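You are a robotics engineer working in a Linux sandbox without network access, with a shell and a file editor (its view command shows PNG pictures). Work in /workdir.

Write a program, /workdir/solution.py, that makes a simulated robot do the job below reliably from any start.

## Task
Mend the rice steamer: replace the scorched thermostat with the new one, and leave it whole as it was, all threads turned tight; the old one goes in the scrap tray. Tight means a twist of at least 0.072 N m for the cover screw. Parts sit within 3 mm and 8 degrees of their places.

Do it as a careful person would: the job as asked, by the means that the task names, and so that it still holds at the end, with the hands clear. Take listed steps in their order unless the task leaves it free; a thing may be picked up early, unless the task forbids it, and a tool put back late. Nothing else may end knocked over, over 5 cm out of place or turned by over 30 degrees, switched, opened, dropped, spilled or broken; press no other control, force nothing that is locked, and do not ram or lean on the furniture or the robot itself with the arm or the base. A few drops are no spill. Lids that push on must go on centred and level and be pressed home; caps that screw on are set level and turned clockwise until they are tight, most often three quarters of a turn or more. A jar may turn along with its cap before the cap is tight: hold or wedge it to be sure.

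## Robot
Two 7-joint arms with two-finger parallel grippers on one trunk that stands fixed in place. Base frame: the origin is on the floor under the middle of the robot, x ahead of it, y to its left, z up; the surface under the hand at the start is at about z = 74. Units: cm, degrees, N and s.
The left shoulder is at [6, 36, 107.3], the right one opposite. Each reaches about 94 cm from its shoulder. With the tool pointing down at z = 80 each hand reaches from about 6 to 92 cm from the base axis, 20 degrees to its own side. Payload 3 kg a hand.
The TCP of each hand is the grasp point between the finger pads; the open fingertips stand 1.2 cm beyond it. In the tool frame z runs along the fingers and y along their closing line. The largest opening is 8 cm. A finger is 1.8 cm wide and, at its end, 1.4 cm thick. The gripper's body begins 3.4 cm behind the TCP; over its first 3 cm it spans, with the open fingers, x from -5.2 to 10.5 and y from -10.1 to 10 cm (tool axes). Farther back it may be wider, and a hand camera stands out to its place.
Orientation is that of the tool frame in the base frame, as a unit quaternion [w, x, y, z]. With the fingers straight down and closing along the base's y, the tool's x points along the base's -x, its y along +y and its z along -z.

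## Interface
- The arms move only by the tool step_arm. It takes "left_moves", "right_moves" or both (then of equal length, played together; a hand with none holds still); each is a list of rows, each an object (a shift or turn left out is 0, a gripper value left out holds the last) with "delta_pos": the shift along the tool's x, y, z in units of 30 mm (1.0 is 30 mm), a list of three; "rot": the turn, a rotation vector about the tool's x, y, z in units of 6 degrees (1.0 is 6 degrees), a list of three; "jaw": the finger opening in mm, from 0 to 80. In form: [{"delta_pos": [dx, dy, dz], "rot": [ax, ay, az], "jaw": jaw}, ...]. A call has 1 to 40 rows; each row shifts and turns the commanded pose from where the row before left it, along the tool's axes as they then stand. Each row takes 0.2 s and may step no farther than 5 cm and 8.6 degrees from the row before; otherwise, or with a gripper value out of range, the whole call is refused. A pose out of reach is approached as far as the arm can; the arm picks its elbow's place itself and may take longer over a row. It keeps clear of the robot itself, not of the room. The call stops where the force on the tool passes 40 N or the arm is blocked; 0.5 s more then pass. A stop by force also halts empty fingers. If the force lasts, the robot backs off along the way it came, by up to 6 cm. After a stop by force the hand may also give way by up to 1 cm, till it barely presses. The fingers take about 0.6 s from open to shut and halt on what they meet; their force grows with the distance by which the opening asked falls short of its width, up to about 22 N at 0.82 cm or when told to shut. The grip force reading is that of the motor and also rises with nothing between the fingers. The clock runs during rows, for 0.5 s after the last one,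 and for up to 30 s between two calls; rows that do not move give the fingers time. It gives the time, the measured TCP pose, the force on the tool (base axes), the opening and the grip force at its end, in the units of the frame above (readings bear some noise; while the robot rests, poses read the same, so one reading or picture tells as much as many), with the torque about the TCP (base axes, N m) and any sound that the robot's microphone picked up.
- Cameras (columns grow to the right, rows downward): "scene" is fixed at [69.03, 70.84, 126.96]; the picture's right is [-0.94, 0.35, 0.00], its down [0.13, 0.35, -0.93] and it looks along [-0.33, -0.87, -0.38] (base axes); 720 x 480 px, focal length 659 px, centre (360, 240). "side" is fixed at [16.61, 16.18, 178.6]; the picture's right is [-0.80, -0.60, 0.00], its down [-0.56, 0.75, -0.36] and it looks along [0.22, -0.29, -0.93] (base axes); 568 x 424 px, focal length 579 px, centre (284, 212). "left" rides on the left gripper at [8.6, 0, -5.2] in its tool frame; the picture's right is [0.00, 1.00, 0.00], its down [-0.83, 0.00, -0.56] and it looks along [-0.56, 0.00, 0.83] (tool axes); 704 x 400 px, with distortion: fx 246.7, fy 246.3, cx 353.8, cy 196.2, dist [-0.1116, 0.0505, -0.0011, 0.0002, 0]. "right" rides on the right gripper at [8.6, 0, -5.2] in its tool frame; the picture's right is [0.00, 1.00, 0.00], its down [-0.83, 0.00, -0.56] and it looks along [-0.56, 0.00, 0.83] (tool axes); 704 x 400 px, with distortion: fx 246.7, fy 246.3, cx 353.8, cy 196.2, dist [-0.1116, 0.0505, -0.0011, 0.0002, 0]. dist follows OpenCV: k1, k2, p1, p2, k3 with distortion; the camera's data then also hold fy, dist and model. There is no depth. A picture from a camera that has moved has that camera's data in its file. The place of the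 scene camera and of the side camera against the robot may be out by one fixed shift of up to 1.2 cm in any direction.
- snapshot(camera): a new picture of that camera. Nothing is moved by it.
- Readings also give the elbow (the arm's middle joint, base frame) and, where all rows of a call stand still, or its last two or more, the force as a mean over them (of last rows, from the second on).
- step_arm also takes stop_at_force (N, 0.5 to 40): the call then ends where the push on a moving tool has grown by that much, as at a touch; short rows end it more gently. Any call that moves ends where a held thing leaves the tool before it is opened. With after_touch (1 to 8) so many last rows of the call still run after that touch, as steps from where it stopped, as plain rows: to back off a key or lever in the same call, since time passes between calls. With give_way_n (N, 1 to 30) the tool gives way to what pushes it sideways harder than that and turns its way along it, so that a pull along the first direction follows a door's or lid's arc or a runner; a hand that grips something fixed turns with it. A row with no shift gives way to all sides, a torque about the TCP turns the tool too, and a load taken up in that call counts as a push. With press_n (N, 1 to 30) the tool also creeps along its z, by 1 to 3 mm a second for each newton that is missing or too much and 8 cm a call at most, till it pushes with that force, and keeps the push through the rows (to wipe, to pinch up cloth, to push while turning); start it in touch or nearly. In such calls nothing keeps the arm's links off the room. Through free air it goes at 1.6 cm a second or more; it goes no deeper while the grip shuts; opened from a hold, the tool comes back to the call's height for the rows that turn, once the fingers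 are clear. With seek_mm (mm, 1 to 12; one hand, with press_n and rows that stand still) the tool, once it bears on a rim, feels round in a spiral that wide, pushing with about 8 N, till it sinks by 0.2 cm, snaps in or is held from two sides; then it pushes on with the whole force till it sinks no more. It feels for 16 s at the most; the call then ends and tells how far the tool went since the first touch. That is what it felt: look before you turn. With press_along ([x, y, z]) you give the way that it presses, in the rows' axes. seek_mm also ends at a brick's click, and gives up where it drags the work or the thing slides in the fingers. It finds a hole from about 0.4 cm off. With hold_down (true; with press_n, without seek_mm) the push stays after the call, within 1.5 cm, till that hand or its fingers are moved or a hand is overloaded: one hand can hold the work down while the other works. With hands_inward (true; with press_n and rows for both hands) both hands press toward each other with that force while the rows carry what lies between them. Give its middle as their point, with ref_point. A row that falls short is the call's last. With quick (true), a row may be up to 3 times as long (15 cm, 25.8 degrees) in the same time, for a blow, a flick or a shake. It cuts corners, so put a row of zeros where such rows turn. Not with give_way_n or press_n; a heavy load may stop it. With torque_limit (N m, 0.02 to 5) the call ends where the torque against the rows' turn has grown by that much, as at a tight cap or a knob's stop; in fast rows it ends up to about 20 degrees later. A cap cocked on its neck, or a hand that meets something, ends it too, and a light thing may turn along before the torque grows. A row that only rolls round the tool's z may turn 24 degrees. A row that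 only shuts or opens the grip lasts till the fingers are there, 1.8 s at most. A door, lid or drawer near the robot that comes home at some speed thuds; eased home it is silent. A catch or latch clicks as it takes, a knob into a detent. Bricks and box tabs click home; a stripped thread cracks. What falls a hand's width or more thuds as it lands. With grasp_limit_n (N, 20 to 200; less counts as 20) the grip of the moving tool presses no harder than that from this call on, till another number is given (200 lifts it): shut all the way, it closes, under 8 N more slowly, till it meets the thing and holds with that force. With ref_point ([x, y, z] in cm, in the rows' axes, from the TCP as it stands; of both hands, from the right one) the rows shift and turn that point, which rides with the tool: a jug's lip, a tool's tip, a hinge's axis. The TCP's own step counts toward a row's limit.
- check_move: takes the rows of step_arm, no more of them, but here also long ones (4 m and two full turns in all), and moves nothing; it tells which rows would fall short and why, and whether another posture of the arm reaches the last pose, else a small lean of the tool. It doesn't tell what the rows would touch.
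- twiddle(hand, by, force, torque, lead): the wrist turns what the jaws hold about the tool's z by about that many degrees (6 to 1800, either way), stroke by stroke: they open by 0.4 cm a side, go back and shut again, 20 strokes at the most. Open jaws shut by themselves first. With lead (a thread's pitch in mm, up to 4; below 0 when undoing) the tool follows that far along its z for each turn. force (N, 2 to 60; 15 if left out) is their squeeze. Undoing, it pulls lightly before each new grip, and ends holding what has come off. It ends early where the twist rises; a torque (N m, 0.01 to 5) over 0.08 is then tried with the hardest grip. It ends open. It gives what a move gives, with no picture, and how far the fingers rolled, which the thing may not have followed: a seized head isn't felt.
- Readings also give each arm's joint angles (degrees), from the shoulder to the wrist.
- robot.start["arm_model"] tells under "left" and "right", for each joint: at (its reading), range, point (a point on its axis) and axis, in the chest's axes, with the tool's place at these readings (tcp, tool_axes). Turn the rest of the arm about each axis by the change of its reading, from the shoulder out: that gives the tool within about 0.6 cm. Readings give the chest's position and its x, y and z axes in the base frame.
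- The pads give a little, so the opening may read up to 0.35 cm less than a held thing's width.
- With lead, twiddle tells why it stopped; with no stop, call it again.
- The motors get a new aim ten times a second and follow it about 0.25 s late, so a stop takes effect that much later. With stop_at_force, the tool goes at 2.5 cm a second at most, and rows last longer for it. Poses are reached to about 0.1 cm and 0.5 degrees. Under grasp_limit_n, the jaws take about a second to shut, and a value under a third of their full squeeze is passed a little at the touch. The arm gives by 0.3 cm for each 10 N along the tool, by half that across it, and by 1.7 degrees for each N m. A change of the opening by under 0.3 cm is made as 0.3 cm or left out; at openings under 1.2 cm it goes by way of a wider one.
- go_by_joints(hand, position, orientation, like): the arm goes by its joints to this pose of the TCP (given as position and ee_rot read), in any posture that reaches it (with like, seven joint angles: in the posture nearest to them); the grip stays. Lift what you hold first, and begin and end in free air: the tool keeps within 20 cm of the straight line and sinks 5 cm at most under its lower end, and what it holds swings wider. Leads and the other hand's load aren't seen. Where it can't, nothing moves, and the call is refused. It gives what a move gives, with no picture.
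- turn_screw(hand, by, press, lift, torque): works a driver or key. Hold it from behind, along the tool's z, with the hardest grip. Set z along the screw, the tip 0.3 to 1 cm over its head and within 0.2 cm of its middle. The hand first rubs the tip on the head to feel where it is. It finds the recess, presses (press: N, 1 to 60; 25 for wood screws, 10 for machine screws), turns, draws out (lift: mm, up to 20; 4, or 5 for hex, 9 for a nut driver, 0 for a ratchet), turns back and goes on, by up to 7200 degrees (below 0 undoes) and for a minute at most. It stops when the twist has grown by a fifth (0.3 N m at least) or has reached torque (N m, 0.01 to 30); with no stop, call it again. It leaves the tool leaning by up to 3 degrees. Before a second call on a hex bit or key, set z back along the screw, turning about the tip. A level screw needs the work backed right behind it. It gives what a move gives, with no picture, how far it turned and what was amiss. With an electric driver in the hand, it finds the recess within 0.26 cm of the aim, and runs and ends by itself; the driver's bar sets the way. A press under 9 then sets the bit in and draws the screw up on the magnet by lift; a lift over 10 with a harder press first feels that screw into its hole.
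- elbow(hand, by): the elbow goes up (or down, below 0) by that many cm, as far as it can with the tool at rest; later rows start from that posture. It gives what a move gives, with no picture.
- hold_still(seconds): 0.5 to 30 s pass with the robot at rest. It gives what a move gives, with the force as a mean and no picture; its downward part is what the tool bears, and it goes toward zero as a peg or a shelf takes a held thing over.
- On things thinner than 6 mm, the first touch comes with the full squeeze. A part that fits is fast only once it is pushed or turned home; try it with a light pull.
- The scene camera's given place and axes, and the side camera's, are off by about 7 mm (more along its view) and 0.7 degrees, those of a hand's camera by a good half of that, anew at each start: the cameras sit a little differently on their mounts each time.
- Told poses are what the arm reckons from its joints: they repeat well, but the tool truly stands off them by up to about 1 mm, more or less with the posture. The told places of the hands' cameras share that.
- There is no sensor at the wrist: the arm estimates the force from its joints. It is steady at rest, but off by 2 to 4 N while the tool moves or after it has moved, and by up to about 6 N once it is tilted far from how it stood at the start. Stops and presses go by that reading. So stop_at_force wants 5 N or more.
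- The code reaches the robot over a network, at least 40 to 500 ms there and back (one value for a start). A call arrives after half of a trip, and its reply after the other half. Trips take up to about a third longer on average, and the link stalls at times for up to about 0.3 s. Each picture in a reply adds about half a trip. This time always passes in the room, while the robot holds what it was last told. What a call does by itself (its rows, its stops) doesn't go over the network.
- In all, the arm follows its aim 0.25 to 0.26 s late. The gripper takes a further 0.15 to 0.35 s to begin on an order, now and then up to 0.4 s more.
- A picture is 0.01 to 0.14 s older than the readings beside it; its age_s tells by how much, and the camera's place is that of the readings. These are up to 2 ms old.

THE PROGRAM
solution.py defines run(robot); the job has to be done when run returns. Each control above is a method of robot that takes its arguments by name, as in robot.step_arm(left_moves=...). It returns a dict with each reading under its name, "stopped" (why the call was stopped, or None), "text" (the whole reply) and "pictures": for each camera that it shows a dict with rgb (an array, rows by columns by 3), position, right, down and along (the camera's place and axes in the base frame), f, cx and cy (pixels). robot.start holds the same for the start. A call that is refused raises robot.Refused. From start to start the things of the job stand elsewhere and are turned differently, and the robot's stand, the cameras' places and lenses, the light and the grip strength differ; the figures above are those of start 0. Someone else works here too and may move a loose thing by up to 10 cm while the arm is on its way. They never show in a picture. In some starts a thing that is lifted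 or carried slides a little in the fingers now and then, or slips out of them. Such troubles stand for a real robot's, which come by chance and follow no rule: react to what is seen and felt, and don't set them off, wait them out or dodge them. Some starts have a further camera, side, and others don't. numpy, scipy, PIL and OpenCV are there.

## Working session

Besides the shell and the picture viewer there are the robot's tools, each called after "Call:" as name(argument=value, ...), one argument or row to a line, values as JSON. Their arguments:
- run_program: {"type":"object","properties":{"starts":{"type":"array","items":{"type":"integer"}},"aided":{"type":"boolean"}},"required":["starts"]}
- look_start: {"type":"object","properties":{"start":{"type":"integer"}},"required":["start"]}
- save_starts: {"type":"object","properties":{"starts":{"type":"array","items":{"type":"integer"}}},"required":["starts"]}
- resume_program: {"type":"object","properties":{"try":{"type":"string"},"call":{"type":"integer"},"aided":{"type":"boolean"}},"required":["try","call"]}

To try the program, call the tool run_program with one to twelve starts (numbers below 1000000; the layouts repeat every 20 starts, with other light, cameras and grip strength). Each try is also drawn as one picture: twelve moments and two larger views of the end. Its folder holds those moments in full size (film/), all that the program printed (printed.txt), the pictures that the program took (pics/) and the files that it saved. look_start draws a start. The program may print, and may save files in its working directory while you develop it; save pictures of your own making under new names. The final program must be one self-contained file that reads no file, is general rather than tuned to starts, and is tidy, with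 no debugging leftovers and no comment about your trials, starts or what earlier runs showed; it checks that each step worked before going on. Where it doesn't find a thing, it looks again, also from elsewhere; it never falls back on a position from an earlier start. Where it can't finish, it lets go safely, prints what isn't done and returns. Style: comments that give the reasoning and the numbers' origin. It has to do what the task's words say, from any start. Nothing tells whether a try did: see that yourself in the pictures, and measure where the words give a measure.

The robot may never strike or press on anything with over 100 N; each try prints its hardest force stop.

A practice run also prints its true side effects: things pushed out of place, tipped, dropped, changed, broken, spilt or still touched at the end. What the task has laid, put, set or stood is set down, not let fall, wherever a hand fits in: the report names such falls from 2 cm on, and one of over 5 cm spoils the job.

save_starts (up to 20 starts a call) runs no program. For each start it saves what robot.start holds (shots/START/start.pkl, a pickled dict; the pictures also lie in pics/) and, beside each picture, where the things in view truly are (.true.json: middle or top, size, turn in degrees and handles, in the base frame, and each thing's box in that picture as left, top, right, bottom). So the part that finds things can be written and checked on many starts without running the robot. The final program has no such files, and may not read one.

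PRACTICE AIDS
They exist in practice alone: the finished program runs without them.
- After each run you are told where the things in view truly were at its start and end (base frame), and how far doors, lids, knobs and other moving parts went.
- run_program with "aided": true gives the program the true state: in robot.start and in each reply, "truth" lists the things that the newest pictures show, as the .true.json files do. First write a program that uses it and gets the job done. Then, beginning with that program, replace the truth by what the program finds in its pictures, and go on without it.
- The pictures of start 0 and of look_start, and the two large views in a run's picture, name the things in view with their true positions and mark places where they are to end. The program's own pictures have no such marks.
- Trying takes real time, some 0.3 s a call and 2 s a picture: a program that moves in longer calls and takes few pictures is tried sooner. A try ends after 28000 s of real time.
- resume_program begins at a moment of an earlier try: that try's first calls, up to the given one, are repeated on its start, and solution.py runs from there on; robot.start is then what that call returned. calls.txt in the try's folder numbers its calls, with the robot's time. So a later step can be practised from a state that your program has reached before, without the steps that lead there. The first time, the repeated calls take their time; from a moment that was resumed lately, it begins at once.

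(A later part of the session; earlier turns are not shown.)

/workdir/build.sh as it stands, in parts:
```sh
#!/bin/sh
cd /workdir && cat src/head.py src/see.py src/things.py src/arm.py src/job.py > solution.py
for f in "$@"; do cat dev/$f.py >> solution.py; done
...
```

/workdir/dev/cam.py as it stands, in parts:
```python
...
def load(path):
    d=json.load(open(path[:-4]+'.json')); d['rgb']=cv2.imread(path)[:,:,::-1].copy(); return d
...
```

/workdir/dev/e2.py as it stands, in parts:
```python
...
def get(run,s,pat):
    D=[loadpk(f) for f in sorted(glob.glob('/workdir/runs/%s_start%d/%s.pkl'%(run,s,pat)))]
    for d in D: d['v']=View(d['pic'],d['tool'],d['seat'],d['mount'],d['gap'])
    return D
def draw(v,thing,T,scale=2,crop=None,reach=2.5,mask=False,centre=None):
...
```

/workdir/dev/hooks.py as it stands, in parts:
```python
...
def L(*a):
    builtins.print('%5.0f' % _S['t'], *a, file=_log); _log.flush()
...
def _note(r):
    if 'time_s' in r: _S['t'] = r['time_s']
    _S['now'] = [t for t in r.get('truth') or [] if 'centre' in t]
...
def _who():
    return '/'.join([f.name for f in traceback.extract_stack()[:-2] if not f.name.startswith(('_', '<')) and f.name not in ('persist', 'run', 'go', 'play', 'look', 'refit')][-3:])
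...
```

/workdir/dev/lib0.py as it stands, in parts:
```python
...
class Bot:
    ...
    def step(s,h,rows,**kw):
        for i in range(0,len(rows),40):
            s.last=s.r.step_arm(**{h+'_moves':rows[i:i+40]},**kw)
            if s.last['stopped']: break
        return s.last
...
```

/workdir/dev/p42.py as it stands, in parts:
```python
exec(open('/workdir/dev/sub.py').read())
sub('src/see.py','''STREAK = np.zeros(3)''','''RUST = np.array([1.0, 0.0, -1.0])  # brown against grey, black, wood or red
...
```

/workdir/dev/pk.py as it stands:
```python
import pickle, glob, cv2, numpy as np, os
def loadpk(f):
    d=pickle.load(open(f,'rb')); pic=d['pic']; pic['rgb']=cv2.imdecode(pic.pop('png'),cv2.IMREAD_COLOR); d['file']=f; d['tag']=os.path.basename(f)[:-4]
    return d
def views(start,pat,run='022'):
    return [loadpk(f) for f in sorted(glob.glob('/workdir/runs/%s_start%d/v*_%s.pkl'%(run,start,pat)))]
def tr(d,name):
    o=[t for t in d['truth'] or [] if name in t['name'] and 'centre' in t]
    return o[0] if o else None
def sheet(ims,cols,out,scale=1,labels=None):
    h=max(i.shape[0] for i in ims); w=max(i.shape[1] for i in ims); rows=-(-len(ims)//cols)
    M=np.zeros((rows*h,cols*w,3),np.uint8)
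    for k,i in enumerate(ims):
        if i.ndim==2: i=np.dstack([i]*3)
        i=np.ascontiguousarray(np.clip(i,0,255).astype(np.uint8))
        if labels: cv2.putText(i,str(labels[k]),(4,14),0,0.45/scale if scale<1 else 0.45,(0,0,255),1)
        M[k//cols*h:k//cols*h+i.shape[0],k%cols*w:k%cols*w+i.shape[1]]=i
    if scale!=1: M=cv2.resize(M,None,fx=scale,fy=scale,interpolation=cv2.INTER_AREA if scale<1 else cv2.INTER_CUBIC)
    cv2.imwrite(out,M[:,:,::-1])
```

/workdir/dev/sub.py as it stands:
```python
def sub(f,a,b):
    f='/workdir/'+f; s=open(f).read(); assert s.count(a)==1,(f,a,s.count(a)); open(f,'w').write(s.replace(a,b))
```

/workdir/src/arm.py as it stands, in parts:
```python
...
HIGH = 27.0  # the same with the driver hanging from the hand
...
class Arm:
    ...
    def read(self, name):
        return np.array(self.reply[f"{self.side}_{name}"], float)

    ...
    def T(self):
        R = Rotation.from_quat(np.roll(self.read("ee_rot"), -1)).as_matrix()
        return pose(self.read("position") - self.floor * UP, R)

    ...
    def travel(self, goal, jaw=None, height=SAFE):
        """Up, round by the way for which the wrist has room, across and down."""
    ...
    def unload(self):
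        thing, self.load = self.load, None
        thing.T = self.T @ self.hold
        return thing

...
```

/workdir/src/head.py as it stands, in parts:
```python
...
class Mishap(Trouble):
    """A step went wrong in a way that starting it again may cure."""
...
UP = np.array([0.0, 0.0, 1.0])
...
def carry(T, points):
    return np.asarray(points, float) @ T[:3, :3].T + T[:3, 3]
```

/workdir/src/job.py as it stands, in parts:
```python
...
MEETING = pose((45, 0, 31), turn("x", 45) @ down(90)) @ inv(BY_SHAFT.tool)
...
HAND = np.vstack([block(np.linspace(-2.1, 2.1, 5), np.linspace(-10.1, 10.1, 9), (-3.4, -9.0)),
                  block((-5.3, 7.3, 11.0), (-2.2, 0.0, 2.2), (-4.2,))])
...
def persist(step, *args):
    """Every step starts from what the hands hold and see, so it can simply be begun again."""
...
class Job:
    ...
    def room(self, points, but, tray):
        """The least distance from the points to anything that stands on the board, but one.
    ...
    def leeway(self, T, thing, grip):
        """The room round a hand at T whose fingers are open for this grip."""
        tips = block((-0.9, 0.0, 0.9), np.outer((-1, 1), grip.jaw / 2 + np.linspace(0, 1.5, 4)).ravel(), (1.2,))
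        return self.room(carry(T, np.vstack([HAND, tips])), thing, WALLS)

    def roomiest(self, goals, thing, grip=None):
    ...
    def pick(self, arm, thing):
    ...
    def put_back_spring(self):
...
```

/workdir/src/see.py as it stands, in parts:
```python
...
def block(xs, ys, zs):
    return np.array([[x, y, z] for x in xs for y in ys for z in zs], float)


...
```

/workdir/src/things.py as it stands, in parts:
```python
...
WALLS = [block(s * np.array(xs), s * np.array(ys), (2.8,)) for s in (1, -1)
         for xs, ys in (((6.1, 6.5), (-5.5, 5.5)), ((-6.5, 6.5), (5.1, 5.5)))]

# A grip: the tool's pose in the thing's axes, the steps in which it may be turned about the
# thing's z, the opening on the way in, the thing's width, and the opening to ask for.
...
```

View /workdir/runs/062_start240/film.png

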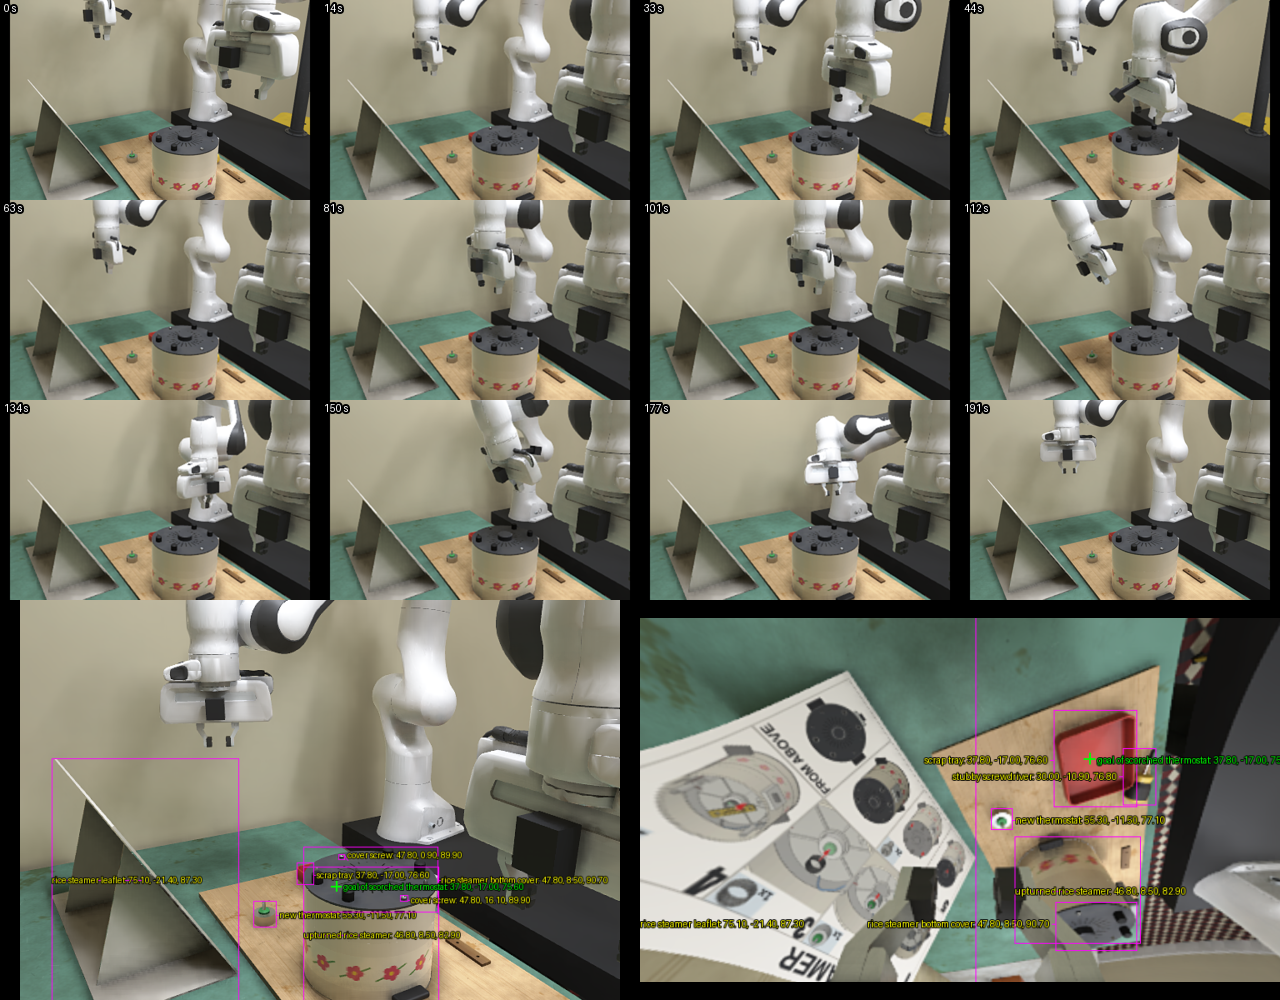

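```bash
cd /workdir && for f in runs/0[3-6]*_start*/log.txt; do d=$(dirname $f); grep -B1 "PRINT Trying again: the .* slipped" $f | grep -v "^--" | grep -v PRINT | sed -E 's/ F \[.*gap/ gap/; s/J\[.*E\[[^]]*\]//; s/the held thing.*//' | cut -c1-120 | while read l; do echo "$(basename $d) $(grep -c mended $d/printed.txt) $(grep -m1 -o 'the [a-z ]* slipped' $d/printed.txt) | $l"; done; done
```

```text
031_start122 1 the cover slipped | 856     l pick/lift/move n5 [50.14 37.07  5.72] y0.5 gap 0.0    STOP in row 4
031_start131 1 the screwdriver slipped | 120     r fetch_driver/hand_over/travel n13 [36.73 -7.78 14.04] y88.8 gap 0.0    STOP in row 3
031_start131 1 the screwdriver slipped | 576     r set_aside/set_down/touch n22 [ 55.58 -28.31   2.38] y0.3 gap 0.0    STOP in row 9
033_start133 1 the lever slipped | 513     r pick/lift/move n5 [54.52  8.61 17.5 ] y-0.0 gap 0.0    STOP in row 5
033_start135 1 the old thermostat slipped | 601     r pick/lift/move n5 [52.94  3.51 15.45] y-0.2 gap 0.0    STOP in row 4
033_start138 1 the lever slipped | 493     r set_aside/set_down/travel n13 [ 60.34 -21.79  22.06] y-0.3 gap 0.0    STOP in row 1
033_start146 0 the lever slipped | 584     r set_aside/set_down/travel n13 [ 59.02 -10.88  21.97] y0.3 gap 0.0    STOP in row 9
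033_start146 0 the lever slipped | 674     r scrap_old/hover/travel n11 [56.16  9.44 21.99] y0.5 gap 0.0    STOP in row 4
033_start146 0 the lever slipped | 743     r hover/travel/move n4 [57.84 13.4  17.88] y-0.2 gap 2.24    STOP in row 4
038_start146 0 the screwdriver slipped | 477     l undo/stroke n23 [57.7  21.07 22.43] y176.6 gap 2.01   screw [57.6, 21.2, 90.3] y-134.0 t0 ; screw [58.0, 6.0
041_start146 1 the screwdriver slipped | 540     r set_down/travel/move n7 [41.55  2.05  6.28] y89.8 gap 0.0    STOP in row 5
041_start162 0 the old thermostat slipped | 696     r scrap_old/hover/travel n5 [47.92 13.13 22.04] y-0.2 gap 0.0    STOP in row 4
049_start176 0 the spring slipped | 671     l hover/travel/move n12 [53.31 20.42 24.12] y-0.2 gap 1.81    STOP in row 7
049_start180 1 the lever slipped | 573     r pick/lift/move n5 [44.58  8.51 17.56] y-0.1 gap 0.0    STOP in row 5
049_start181 0 the cover slipped | 603     l set_down/travel/move n8 [59.63 25.28 21.91] y-0.3 gap 0.0    STOP in row 5
049_start183 0 the screwdriver slipped | 140     r hand_over/travel/move n7 [44.24 -1.84 30.07] y90.5 gap 0.0    STOP in row 4
054_start183 0 the screwdriver slipped | 280     r fetch_driver/hand_over/travel n12 [ 63.17 -28.38  22.56] y179.5 gap 0.0    STOP in row 5
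055_start184 1 the lever slipped | 618     r set_down/travel/move n11 [58.92 -9.75 22.06] y0.2 gap 0.0    STOP in row 7
055_start188 1 the old thermostat slipped | 955     r pick/lift/move n5 [52.98 13.3  15.5 ] y0.2 gap 0.0    STOP in row 5
055_start188 1 the old thermostat slipped | 1029     r put_in/hover/travel n8 [59.17 -6.02 17.36] y-15.1 gap 0.0    STOP in row 4
055_start188 1 the old thermostat slipped | 1055     r pick/lift/move n5 [59.   -7.9   5.41] y-15.2 gap 0.0    STOP in row 4
055_start189 0 the spring slipped | 594     l park/travel/move n10 [55.01 43.88 27.97] y-0.3 gap 1.88    STOP in row 9
056_start198 0 the new thermostat slipped | 1150     r hover/travel/move n8 [61.38  1.04 21.96] y0.1 gap 0.0    STOP in row 4
056_start199 0 the screwdriver slipped | 137     r pick/lift/move n5 [31.78  2.28  4.37] y90.0 gap 0.0    STOP in row 5
056_start199 0 the screwdriver slipped | 556     l set_down/travel/move n8 [49.18 27.55 22.06] y-0.1 gap 0.0    STOP in row 4
056_start206 0 the spring slipped | 964     l take_out_spring/set_down/touch n22 [66.85 38.35  3.7 ] y-75.0 gap 1.81    STOP in row 9
058_start198 0 the lever slipped | 1355     r put_in/hover/travel n8 [ 60.62 -23.76  17.89] y-0.5 gap 0.0    STOP in row 4
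059_start214 1 the cover slipped | 568     l pick/lift/move n5 [57.87  8.37 19.4 ] y0.1 gap 0.0    STOP in row 5
059_start214 1 the cover slipped | 860     r put_in/pick/lift n5 [ 62.71 -23.48   2.4 ] y0.3 gap 0.0    STOP in row 5
059_start216 1 the screwdriver slipped | 156     r fetch_driver/pick/lift n5 [36.78 -2.96  2.27] y89.0 gap 0.0    STOP in row 5
059_start216 1 the screwdriver slipped | 177     r fetch_driver/hand_over/travel n9 [36.77 -3.02 19.93] y89.0 gap 0.0    STOP in row 5
061_start232 1 the screwdriver slipped | 865     r fetch_driver/hand_over/travel n9 [41.52 -7.9  18.  ] y89.1 gap 0.0    STOP in row 4
061_start234 0 the new thermostat slipped | 758     r put_in/hover/travel n10 [ 64.66 -17.58  22.08] y9.9 gap 0.0    STOP in row 8
061_start234 0 the new thermostat slipped | 834     l hover/travel/move n12 [57.37 14.19 22.94] y0.2 gap 1.94    STOP in row 9
061_start237 1 the screwdriver slipped | 977     r pick/lift/move n5 [36.45 -2.7   4.2 ] y89.4 gap 0.0    STOP in row 3
061_start238 1 the new thermostat slipped | 691     r seat/feel_in/move n3 [57.88  8.29 14.86] y0.1 gap 2.81
062_start240 0 the screwdriver slipped | 134     r fetch_driver/hand_over/travel n9 [31.75 -2.87 18.81] y89.6 gap 0.0    STOP in row 4
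062_start242 1 the cover slipped | 809     l pick/lift/move n5 [50.37 36.88  5.76] y-0.1 gap 0.0    STOP in row 5
062_start243 1 the screwdriver slipped | 152     r fetch_driver/hand_over/travel n9 [41.75 -7.86 16.93] y89.2 gap 0.0    STOP in row 4
062_start248 0 the old thermostat slipped | 597     r scrap_old/hover/travel n5 [52.93 13.62 22.1 ] y0.0 gap 0.0    STOP in row 4
```

```bash
cd /workdir && cat dev/mkstate.py dev/st.py | cut -c1-220 | head -40; cat dev/x13.py dev/x14.py | cut -c1-220; python3 dev/t_enter.py 062
```

```text
# usage: mkstate.py RUN START PKLPREFIX  -> dev/st.py (restores the job's state for a resumed try)
import sys,glob,pickle,numpy as np
run,s,pre=sys.argv[1],int(sys.argv[2]),sys.argv[3]
F=sorted(glob.glob('/workdir/runs/%s_start%d/v*.pkl'%(run,s))); k=[i for i,f in enumerate(F) if '/'+pre in f][0]
D=[pickle.load(open(f,'rb')) for f in F[:k+1]]
arms={}
for d in D: arms[d['side']]={a:(d[a].tolist() if isinstance(d[a],np.ndarray) else d[a] if d[a] is None or isinstance(d[a],str) else float(d[a])) for a in('seat','mount','floor','hold','load')}
things={k:(None if T is None else T.tolist()) for k,T in D[-1]['things'].items()}
site=[d['things']['steamer'] for d in D if 'survey' in str(F[D.index(d)] if 0 else '') or d['things']['steamer'] is not None][0][:3,3].tolist()
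model=pickle.load(open('/workdir/shots/%d/start.pkl'%(s%20),'rb'))['arm_model']
open('/workdir/dev/st.py','w').write('''
_ST=%r
def _init(self, robot, side):
    self.robot, self.side, self.reply = robot, side, robot.start
    model = _ST['model'][side]
    self.wrist_range = np.array(model["range"][6], float) + [12, -12]
    self.wrist_sense = np.sign(np.dot(model["axis"][6], model["tool_axes"][2]))
    self.shoulder = np.array(model["point"][0][:2])
    a=_ST['arms'][side]; self.floor=a['floor']; self.seat=np.array(a['seat']); self.mount=np.array(a['mount'])
    self.load = self.held_by = None; self.hold=None if a['hold'] is None else np.array(a['hold'])
Arm.__init__=_init
def restore(robot, other_load=False):
    job=Job(robot); _S['job']=job
    for k,T in _ST['things'].items():
        if hasattr(job,k): getattr(job,k).T=None if T is None else np.array(T)
    job.site=at(_ST['site'],0)
    for arm in (job.left,job.right):
        arm.reply=robot.step_arm(**{arm.side+'_moves':[{}]})
        n=_ST['arms'][arm.side]['load']
        if n and (arm.side==_ST['last'] or other_load):
            arm.load=[t for t in vars(job).values() if isinstance(t,Thing) and t.name==n][0]
            arm.held_by=BY_HANDLE if n=='screwdriver' and arm.side=='left' else arm.load.grips[0]
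    return job
'''%dict(arms=arms,things=things,site=site,model=model,last=D[-1]['side']))

_ST={'arms': {'right': {'seat': [[-0.0001, -0.828, -0.5607, 8.509999999999998], [1.0, 0.0005, -0.0009, -0.0799999999999983], [0.001, -0.5607, 0.828, -5.289999999999992], [0.0, 0.0, 0.0, 1.0]], 'mount': [0.657468565765492
def _init(self, robot, side):
    self.robot, self.side, self.reply = robot, side, robot.start
    model = _ST['model'][side]
    self.wrist_range = np.array(model["range"][6], float) + [12, -12]

def run(robot):
    job = restore(robot); l, r = job.left, job.right
    try:
        job.find_leaflet = None; job.leaflet.T = job.leaflet.T if job.leaflet.T is not None else pose(job.site + (16, -26, 0))
        job.cover.T = raised(job.cover.T, 19.0)
        for thing in (job.lever, job.spring, job.old): thing.T = job.steamer.T @ thing.seat
        persist(job.take_off_cover)
        persist(job.take_out_lever)
    except Exception:
        L(traceback.format_exc()); builtins.print(traceback.format_exc()[-900:])
    L('END')

def run(robot):
    job = restore(robot); l, r = job.left, job.right
    try:
        l.load, l.held_by = job.spring, BY_COILS
        job.new.T = raised(job.new.T, 9.0)
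        persist(job.put_in, job.new)
        persist(job.put_back_spring)
        persist(job.put_in, job.lever)
        persist(job.put_back_cover)
    except Exception:
        L(traceback.format_exc()); builtins.print(traceback.format_exc()[-900:])
    L('END')
43 screw jobs; misses hist [(0, 29), (1, 4), (2, 7), (3, 1), (4, 1), (8, 1)]
062_start228 undo- strokes 9 misses 8 +-0.09,0.16 +-0.06,0.11 +-0.15,0.27 +-0.13,0.22 +-0.13,0.22 +-0.13,0.22 +-0.22,0.06 +-0.19,0.11
first-enter levels [ 0  0  0  0  0 15  3  0  0  2  2  0]
enter-level diffs {np.float64(-0.5): np.int64(0), np.float64(-0.45): np.int64(0), np.float64(-0.4): np.int64(0), np.float64(-0.35): np.int64(0), np.float64(-0.3): np.int64(0), np.float64(-0.25): np.int64(0), np.float64(-0.2): np.int64(0), np.float64(-0.15): np.int64(0), np.float64(-0.1): np.int64(1), np.float64(-0.05): np.int64(122), np.float64(-0.0): np.int64(142), np.float64(0.05): np.int64(19), np.float64(0.1): np.int64(65), np.float64(0.15): np.int64(13), np.float64(0.2): np.int64(4), np.float64(0.25): np.int64(8), np.float64(0.3): np.int64(20), np.float64(0.35): np.int64(1), np.float64(0.4): np.int64(0), np.float64(0.45): np.int64(0)}
low enters [('062_start228', 'tigh-', 0.03, 0.05), ('062_start243', 'tigh-', 0.06, 0.01)]
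end depth tighten [ 0  0  2  2  4 11  0  1  0  0  0  0  0]
first depth undo [ 0  0  0  0  0  1  2 12  7  0  0  0  0]
```

```bash
cd /workdir && python3 - <<'E'
exec(open('/workdir/dev/e2.py').read())
ims=[]
for n in ('v053','v054','v057','v059'):
    d=get('062',248,n+'*')[0]; v=d['v']
    ims.append(draw(v,None,d['things']['steamer'],3,(190,190)))
cv2.imwrite('/tmp/a.png',np.vstack([np.hstack(ims[:2]),np.hstack(ims[2:])])[...,::-1])
E
```

```text
(no output)
```

View /tmp/a.png

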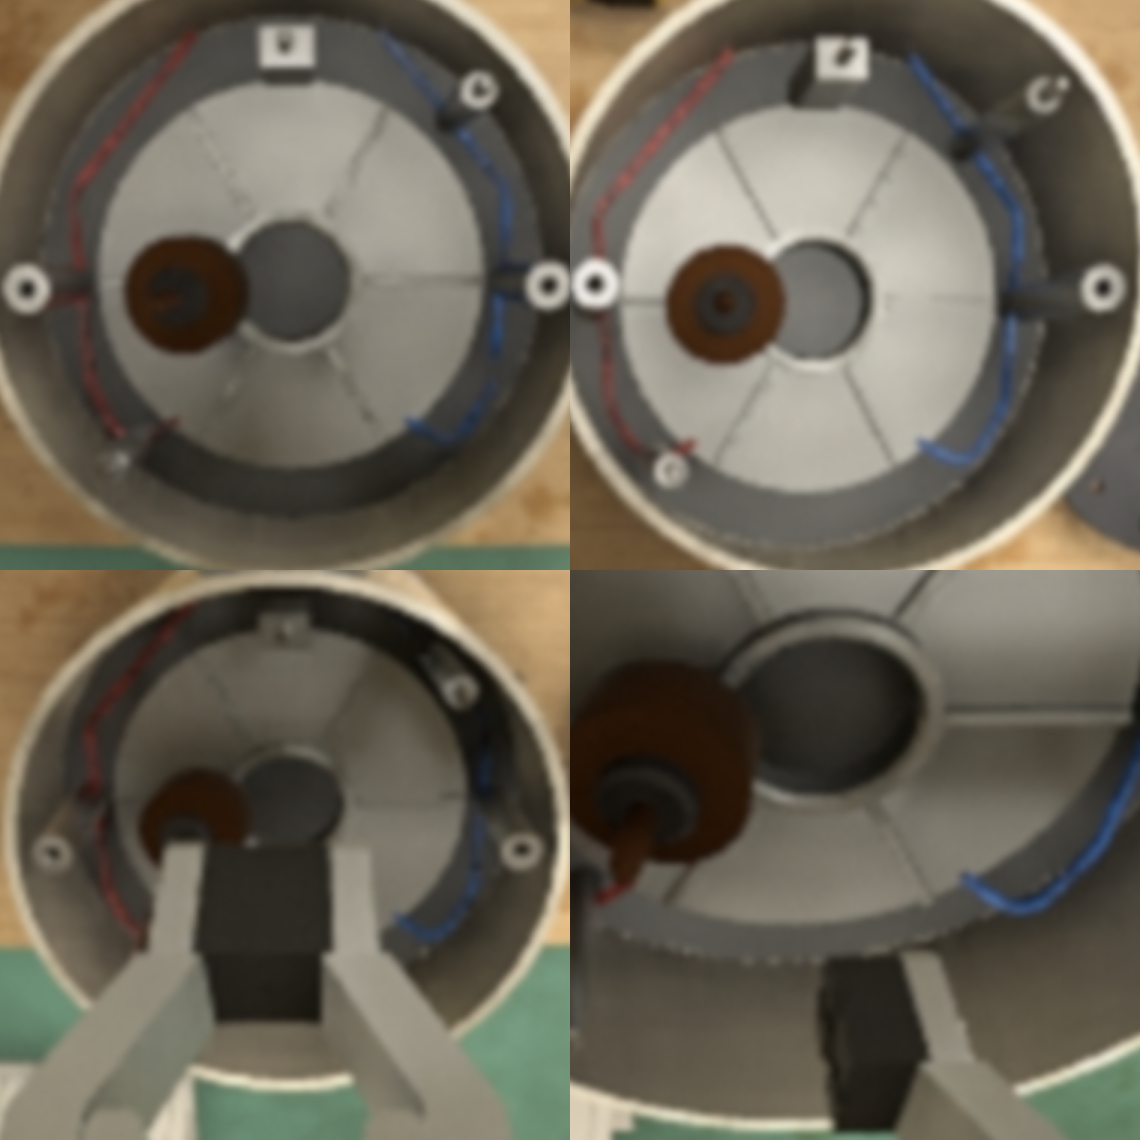

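```bash
cd /workdir && python3 - <<'E'
exec(open('/workdir/dev/sub.py').read())
sub('src/job.py','''        """The room round a hand at T whose fingers are open for this grip."""
        tips = block((-0.9, 0.0, 0.9), np.outer((-1, 1), grip.jaw / 2 + np.linspace(0, 1.5, 4)).ravel(), (1.2,))
        return self.room(carry(T, np.vstack([HAND, tips])), thing, WALLS)
''','''        """The room round a hand at T whose fingers are open for this grip. In the steamer they must
        miss its wall and posts. Elsewhere the arm must also be able to fold up so far: by its model,
        the wrist, 21 cm up the tool, stays 30.5 cm from the shoulder."""
        tips = block((-0.9, 0.0, 0.9), np.outer((-1, 1), grip.jaw / 2 + np.linspace(0, 1.5, 4)).ravel(), (1.2,))
        if norm((T[:3, 3] - self.steamer.p)[:2]) < 9.0:
            tips = carry(inv(self.steamer.T) @ T, tips)[:, :2]
            return min(8.7 - norm(tips, axis=1).max(), norm(tips[:, None] - POSTS, axis=2).min() - 0.7)
        reach = [norm(carry(T, -21 * UP)[:2] - arm.shoulder) - 30.5 for arm in (self.left, self.right)]
        return min(self.room(carry(T, np.vstack([HAND, tips])), thing, WALLS), *reach)
''')
sub('src/things.py','''# A grip: the tool's pose''','''# What stands along the steamer's wall: the screw posts, the guide pins and the lever's pivot.
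POSTS = np.array([(0.0, 7.6), (0.0, -7.6), (-5.4, 5.4), (5.4, -5.4), (-7.0, 0.0)])

# A grip: the tool's pose''')
E
cat > dev/drop.py <<'E'


# ======== development harness: lets things go in mid-air to exercise the recovery ========
_D = {'p': 0.0, 'left': {}, 'rng': None}
_grasp0 = Arm.grasp
def _grasp1(self, thing, grip, goal):
    _grasp0(self, thing, grip, goal); rng = _D['rng']; _D['left'].pop(self.side, None)
    if _D.get('budget', 0) > 0 and rng.random() < _D['p'] and 'put_back_spring/grasp' not in _who() + '/grasp' [:0]:
        _D['left'][self.side] = int(rng.integers(4, 8) if rng.random() < 0.15 else rng.integers(8, _D['span']))
Arm.grasp = _grasp1
_play0 = Arm.play
def _play1(self, rows, **o):
    if self.load and not o and self.side in _D['left'] and 'feel_in' not in _who():
        for k, row in enumerate(rows):
            if norm(row.get('delta_pos', 0)) > 0.03:
                _D['left'][self.side] -= 1
                if _D['left'][self.side] <= 0:
                    del _D['left'][self.side]; _D['budget'] -= 1
                    rows = [dict(r) for r in rows[:k + 2]]; rows[k]['jaw'] = 10 * self.held_by.width + 8
                    _play0(self, rows + [{}]); L('DROP', self.load.name, self.p, _S['tag'])
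                    _play0(self, [{'jaw': 0.0}, {}, {}, {}])
                    self.unload(); raise Mishap('dropped onto something')
    return _play0(self, rows, **o)
Arm.play = _play1
def _try(job, step, *args, p=0.0, span=24):
    _D.update(p=p, budget=1, span=span, left={}); t = _S['t']
    try:
        persist(step, *args); ok = True
    except Exception as e:
        ok = False; L(traceback.format_exc() if not isinstance(e, Trouble) else ''); why = e
    if _D['budget'] == 0 or not ok:
        builtins.print(step.__name__, getattr(args[0], 'name', '') if args else '', 'ok' if ok else 'FAIL %s' % why, 't=%d..%d' % (t, _S['t']))
        L('RESULT', step.__name__, 'ok' if ok else 'FAIL %s' % why)
    _D['budget'] = 0; _D['left'] = {}
    if not ok:
        for arm in (job.left, job.right):
            with suppress(Exception):
                if arm.load is not job.spring: persist(job.clear, arm)
    return ok
def print(*a): L('PRINT', *a)
def _setup(robot):
    _note(robot.start); job = Job(robot); _D['rng'] = np.random.default_rng(int(robot.start['pictures']['left']['rgb'].sum()) % 100000)
    for s in [(job.find_steamer,), (job.calibrate, job.left), (job.survey, job.left, job.battens), (job.calibrate, job.right), (job.survey, job.right, job.driver, job.tray, job.new), (job.find_leaflet,)]: persist(*s)
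    return job
def _lift_driver(self):
    self.pick(self.right, self.driver)
    if self.driver_place is None: self.driver_place = self.driver.T
    self.right.travel(MEETING @ inv(self.right.hold), height=HIGH)
Job.lift_driver = _lift_driver
E
cat > dev/dB.py <<'E'
def run(robot):
    job = _setup(robot)
    for s in [(job.undo, job.screws[0]), (job.undo, job.screws[1]), (job.return_driver,)]: persist(*s)
    if _try(job, job.take_off_cover, p=0.6, span=22):
        lever = _try(job, job.take_out_lever, p=1, span=24)
        spring = _try(job, job.take_out_spring, p=0.6, span=24)
        old = _try(job, job.scrap_old, p=1, span=24)
        new = old and _try(job, job.put_in, job.new, p=1, span=24)
        if spring and new:
            _D.update(budget=1)
            if _D['rng'].random() < 0.6:
                def arm_it(): 
                    if _D['budget'] > 0 and job.left.load: _D['left']['left'] = int(_D['rng'].integers(1, 14))
                    job.put_back_spring()
                arm_it.__self__ = job; arm_it.__name__ = 'put_back_spring'
                spring = _try(job, arm_it)
            else: spring = _try(job, job.put_back_spring)
        if job.left.load: _try(job, job.clear, job.left)
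        if lever and new and spring: lever = _try(job, job.put_in, job.lever, p=1, span=24)
        if lever and new and spring: _try(job, job.put_back_cover, p=0.8, span=22)
    for _ in range(3):
        if not (_try(job, job.lift_driver, p=1, span=22) and _try(job, job.return_driver)): break
    L('END elbow', _S['elbow'])
E
./build.sh hooks drop dB
```

```text
1486 solution.py
```

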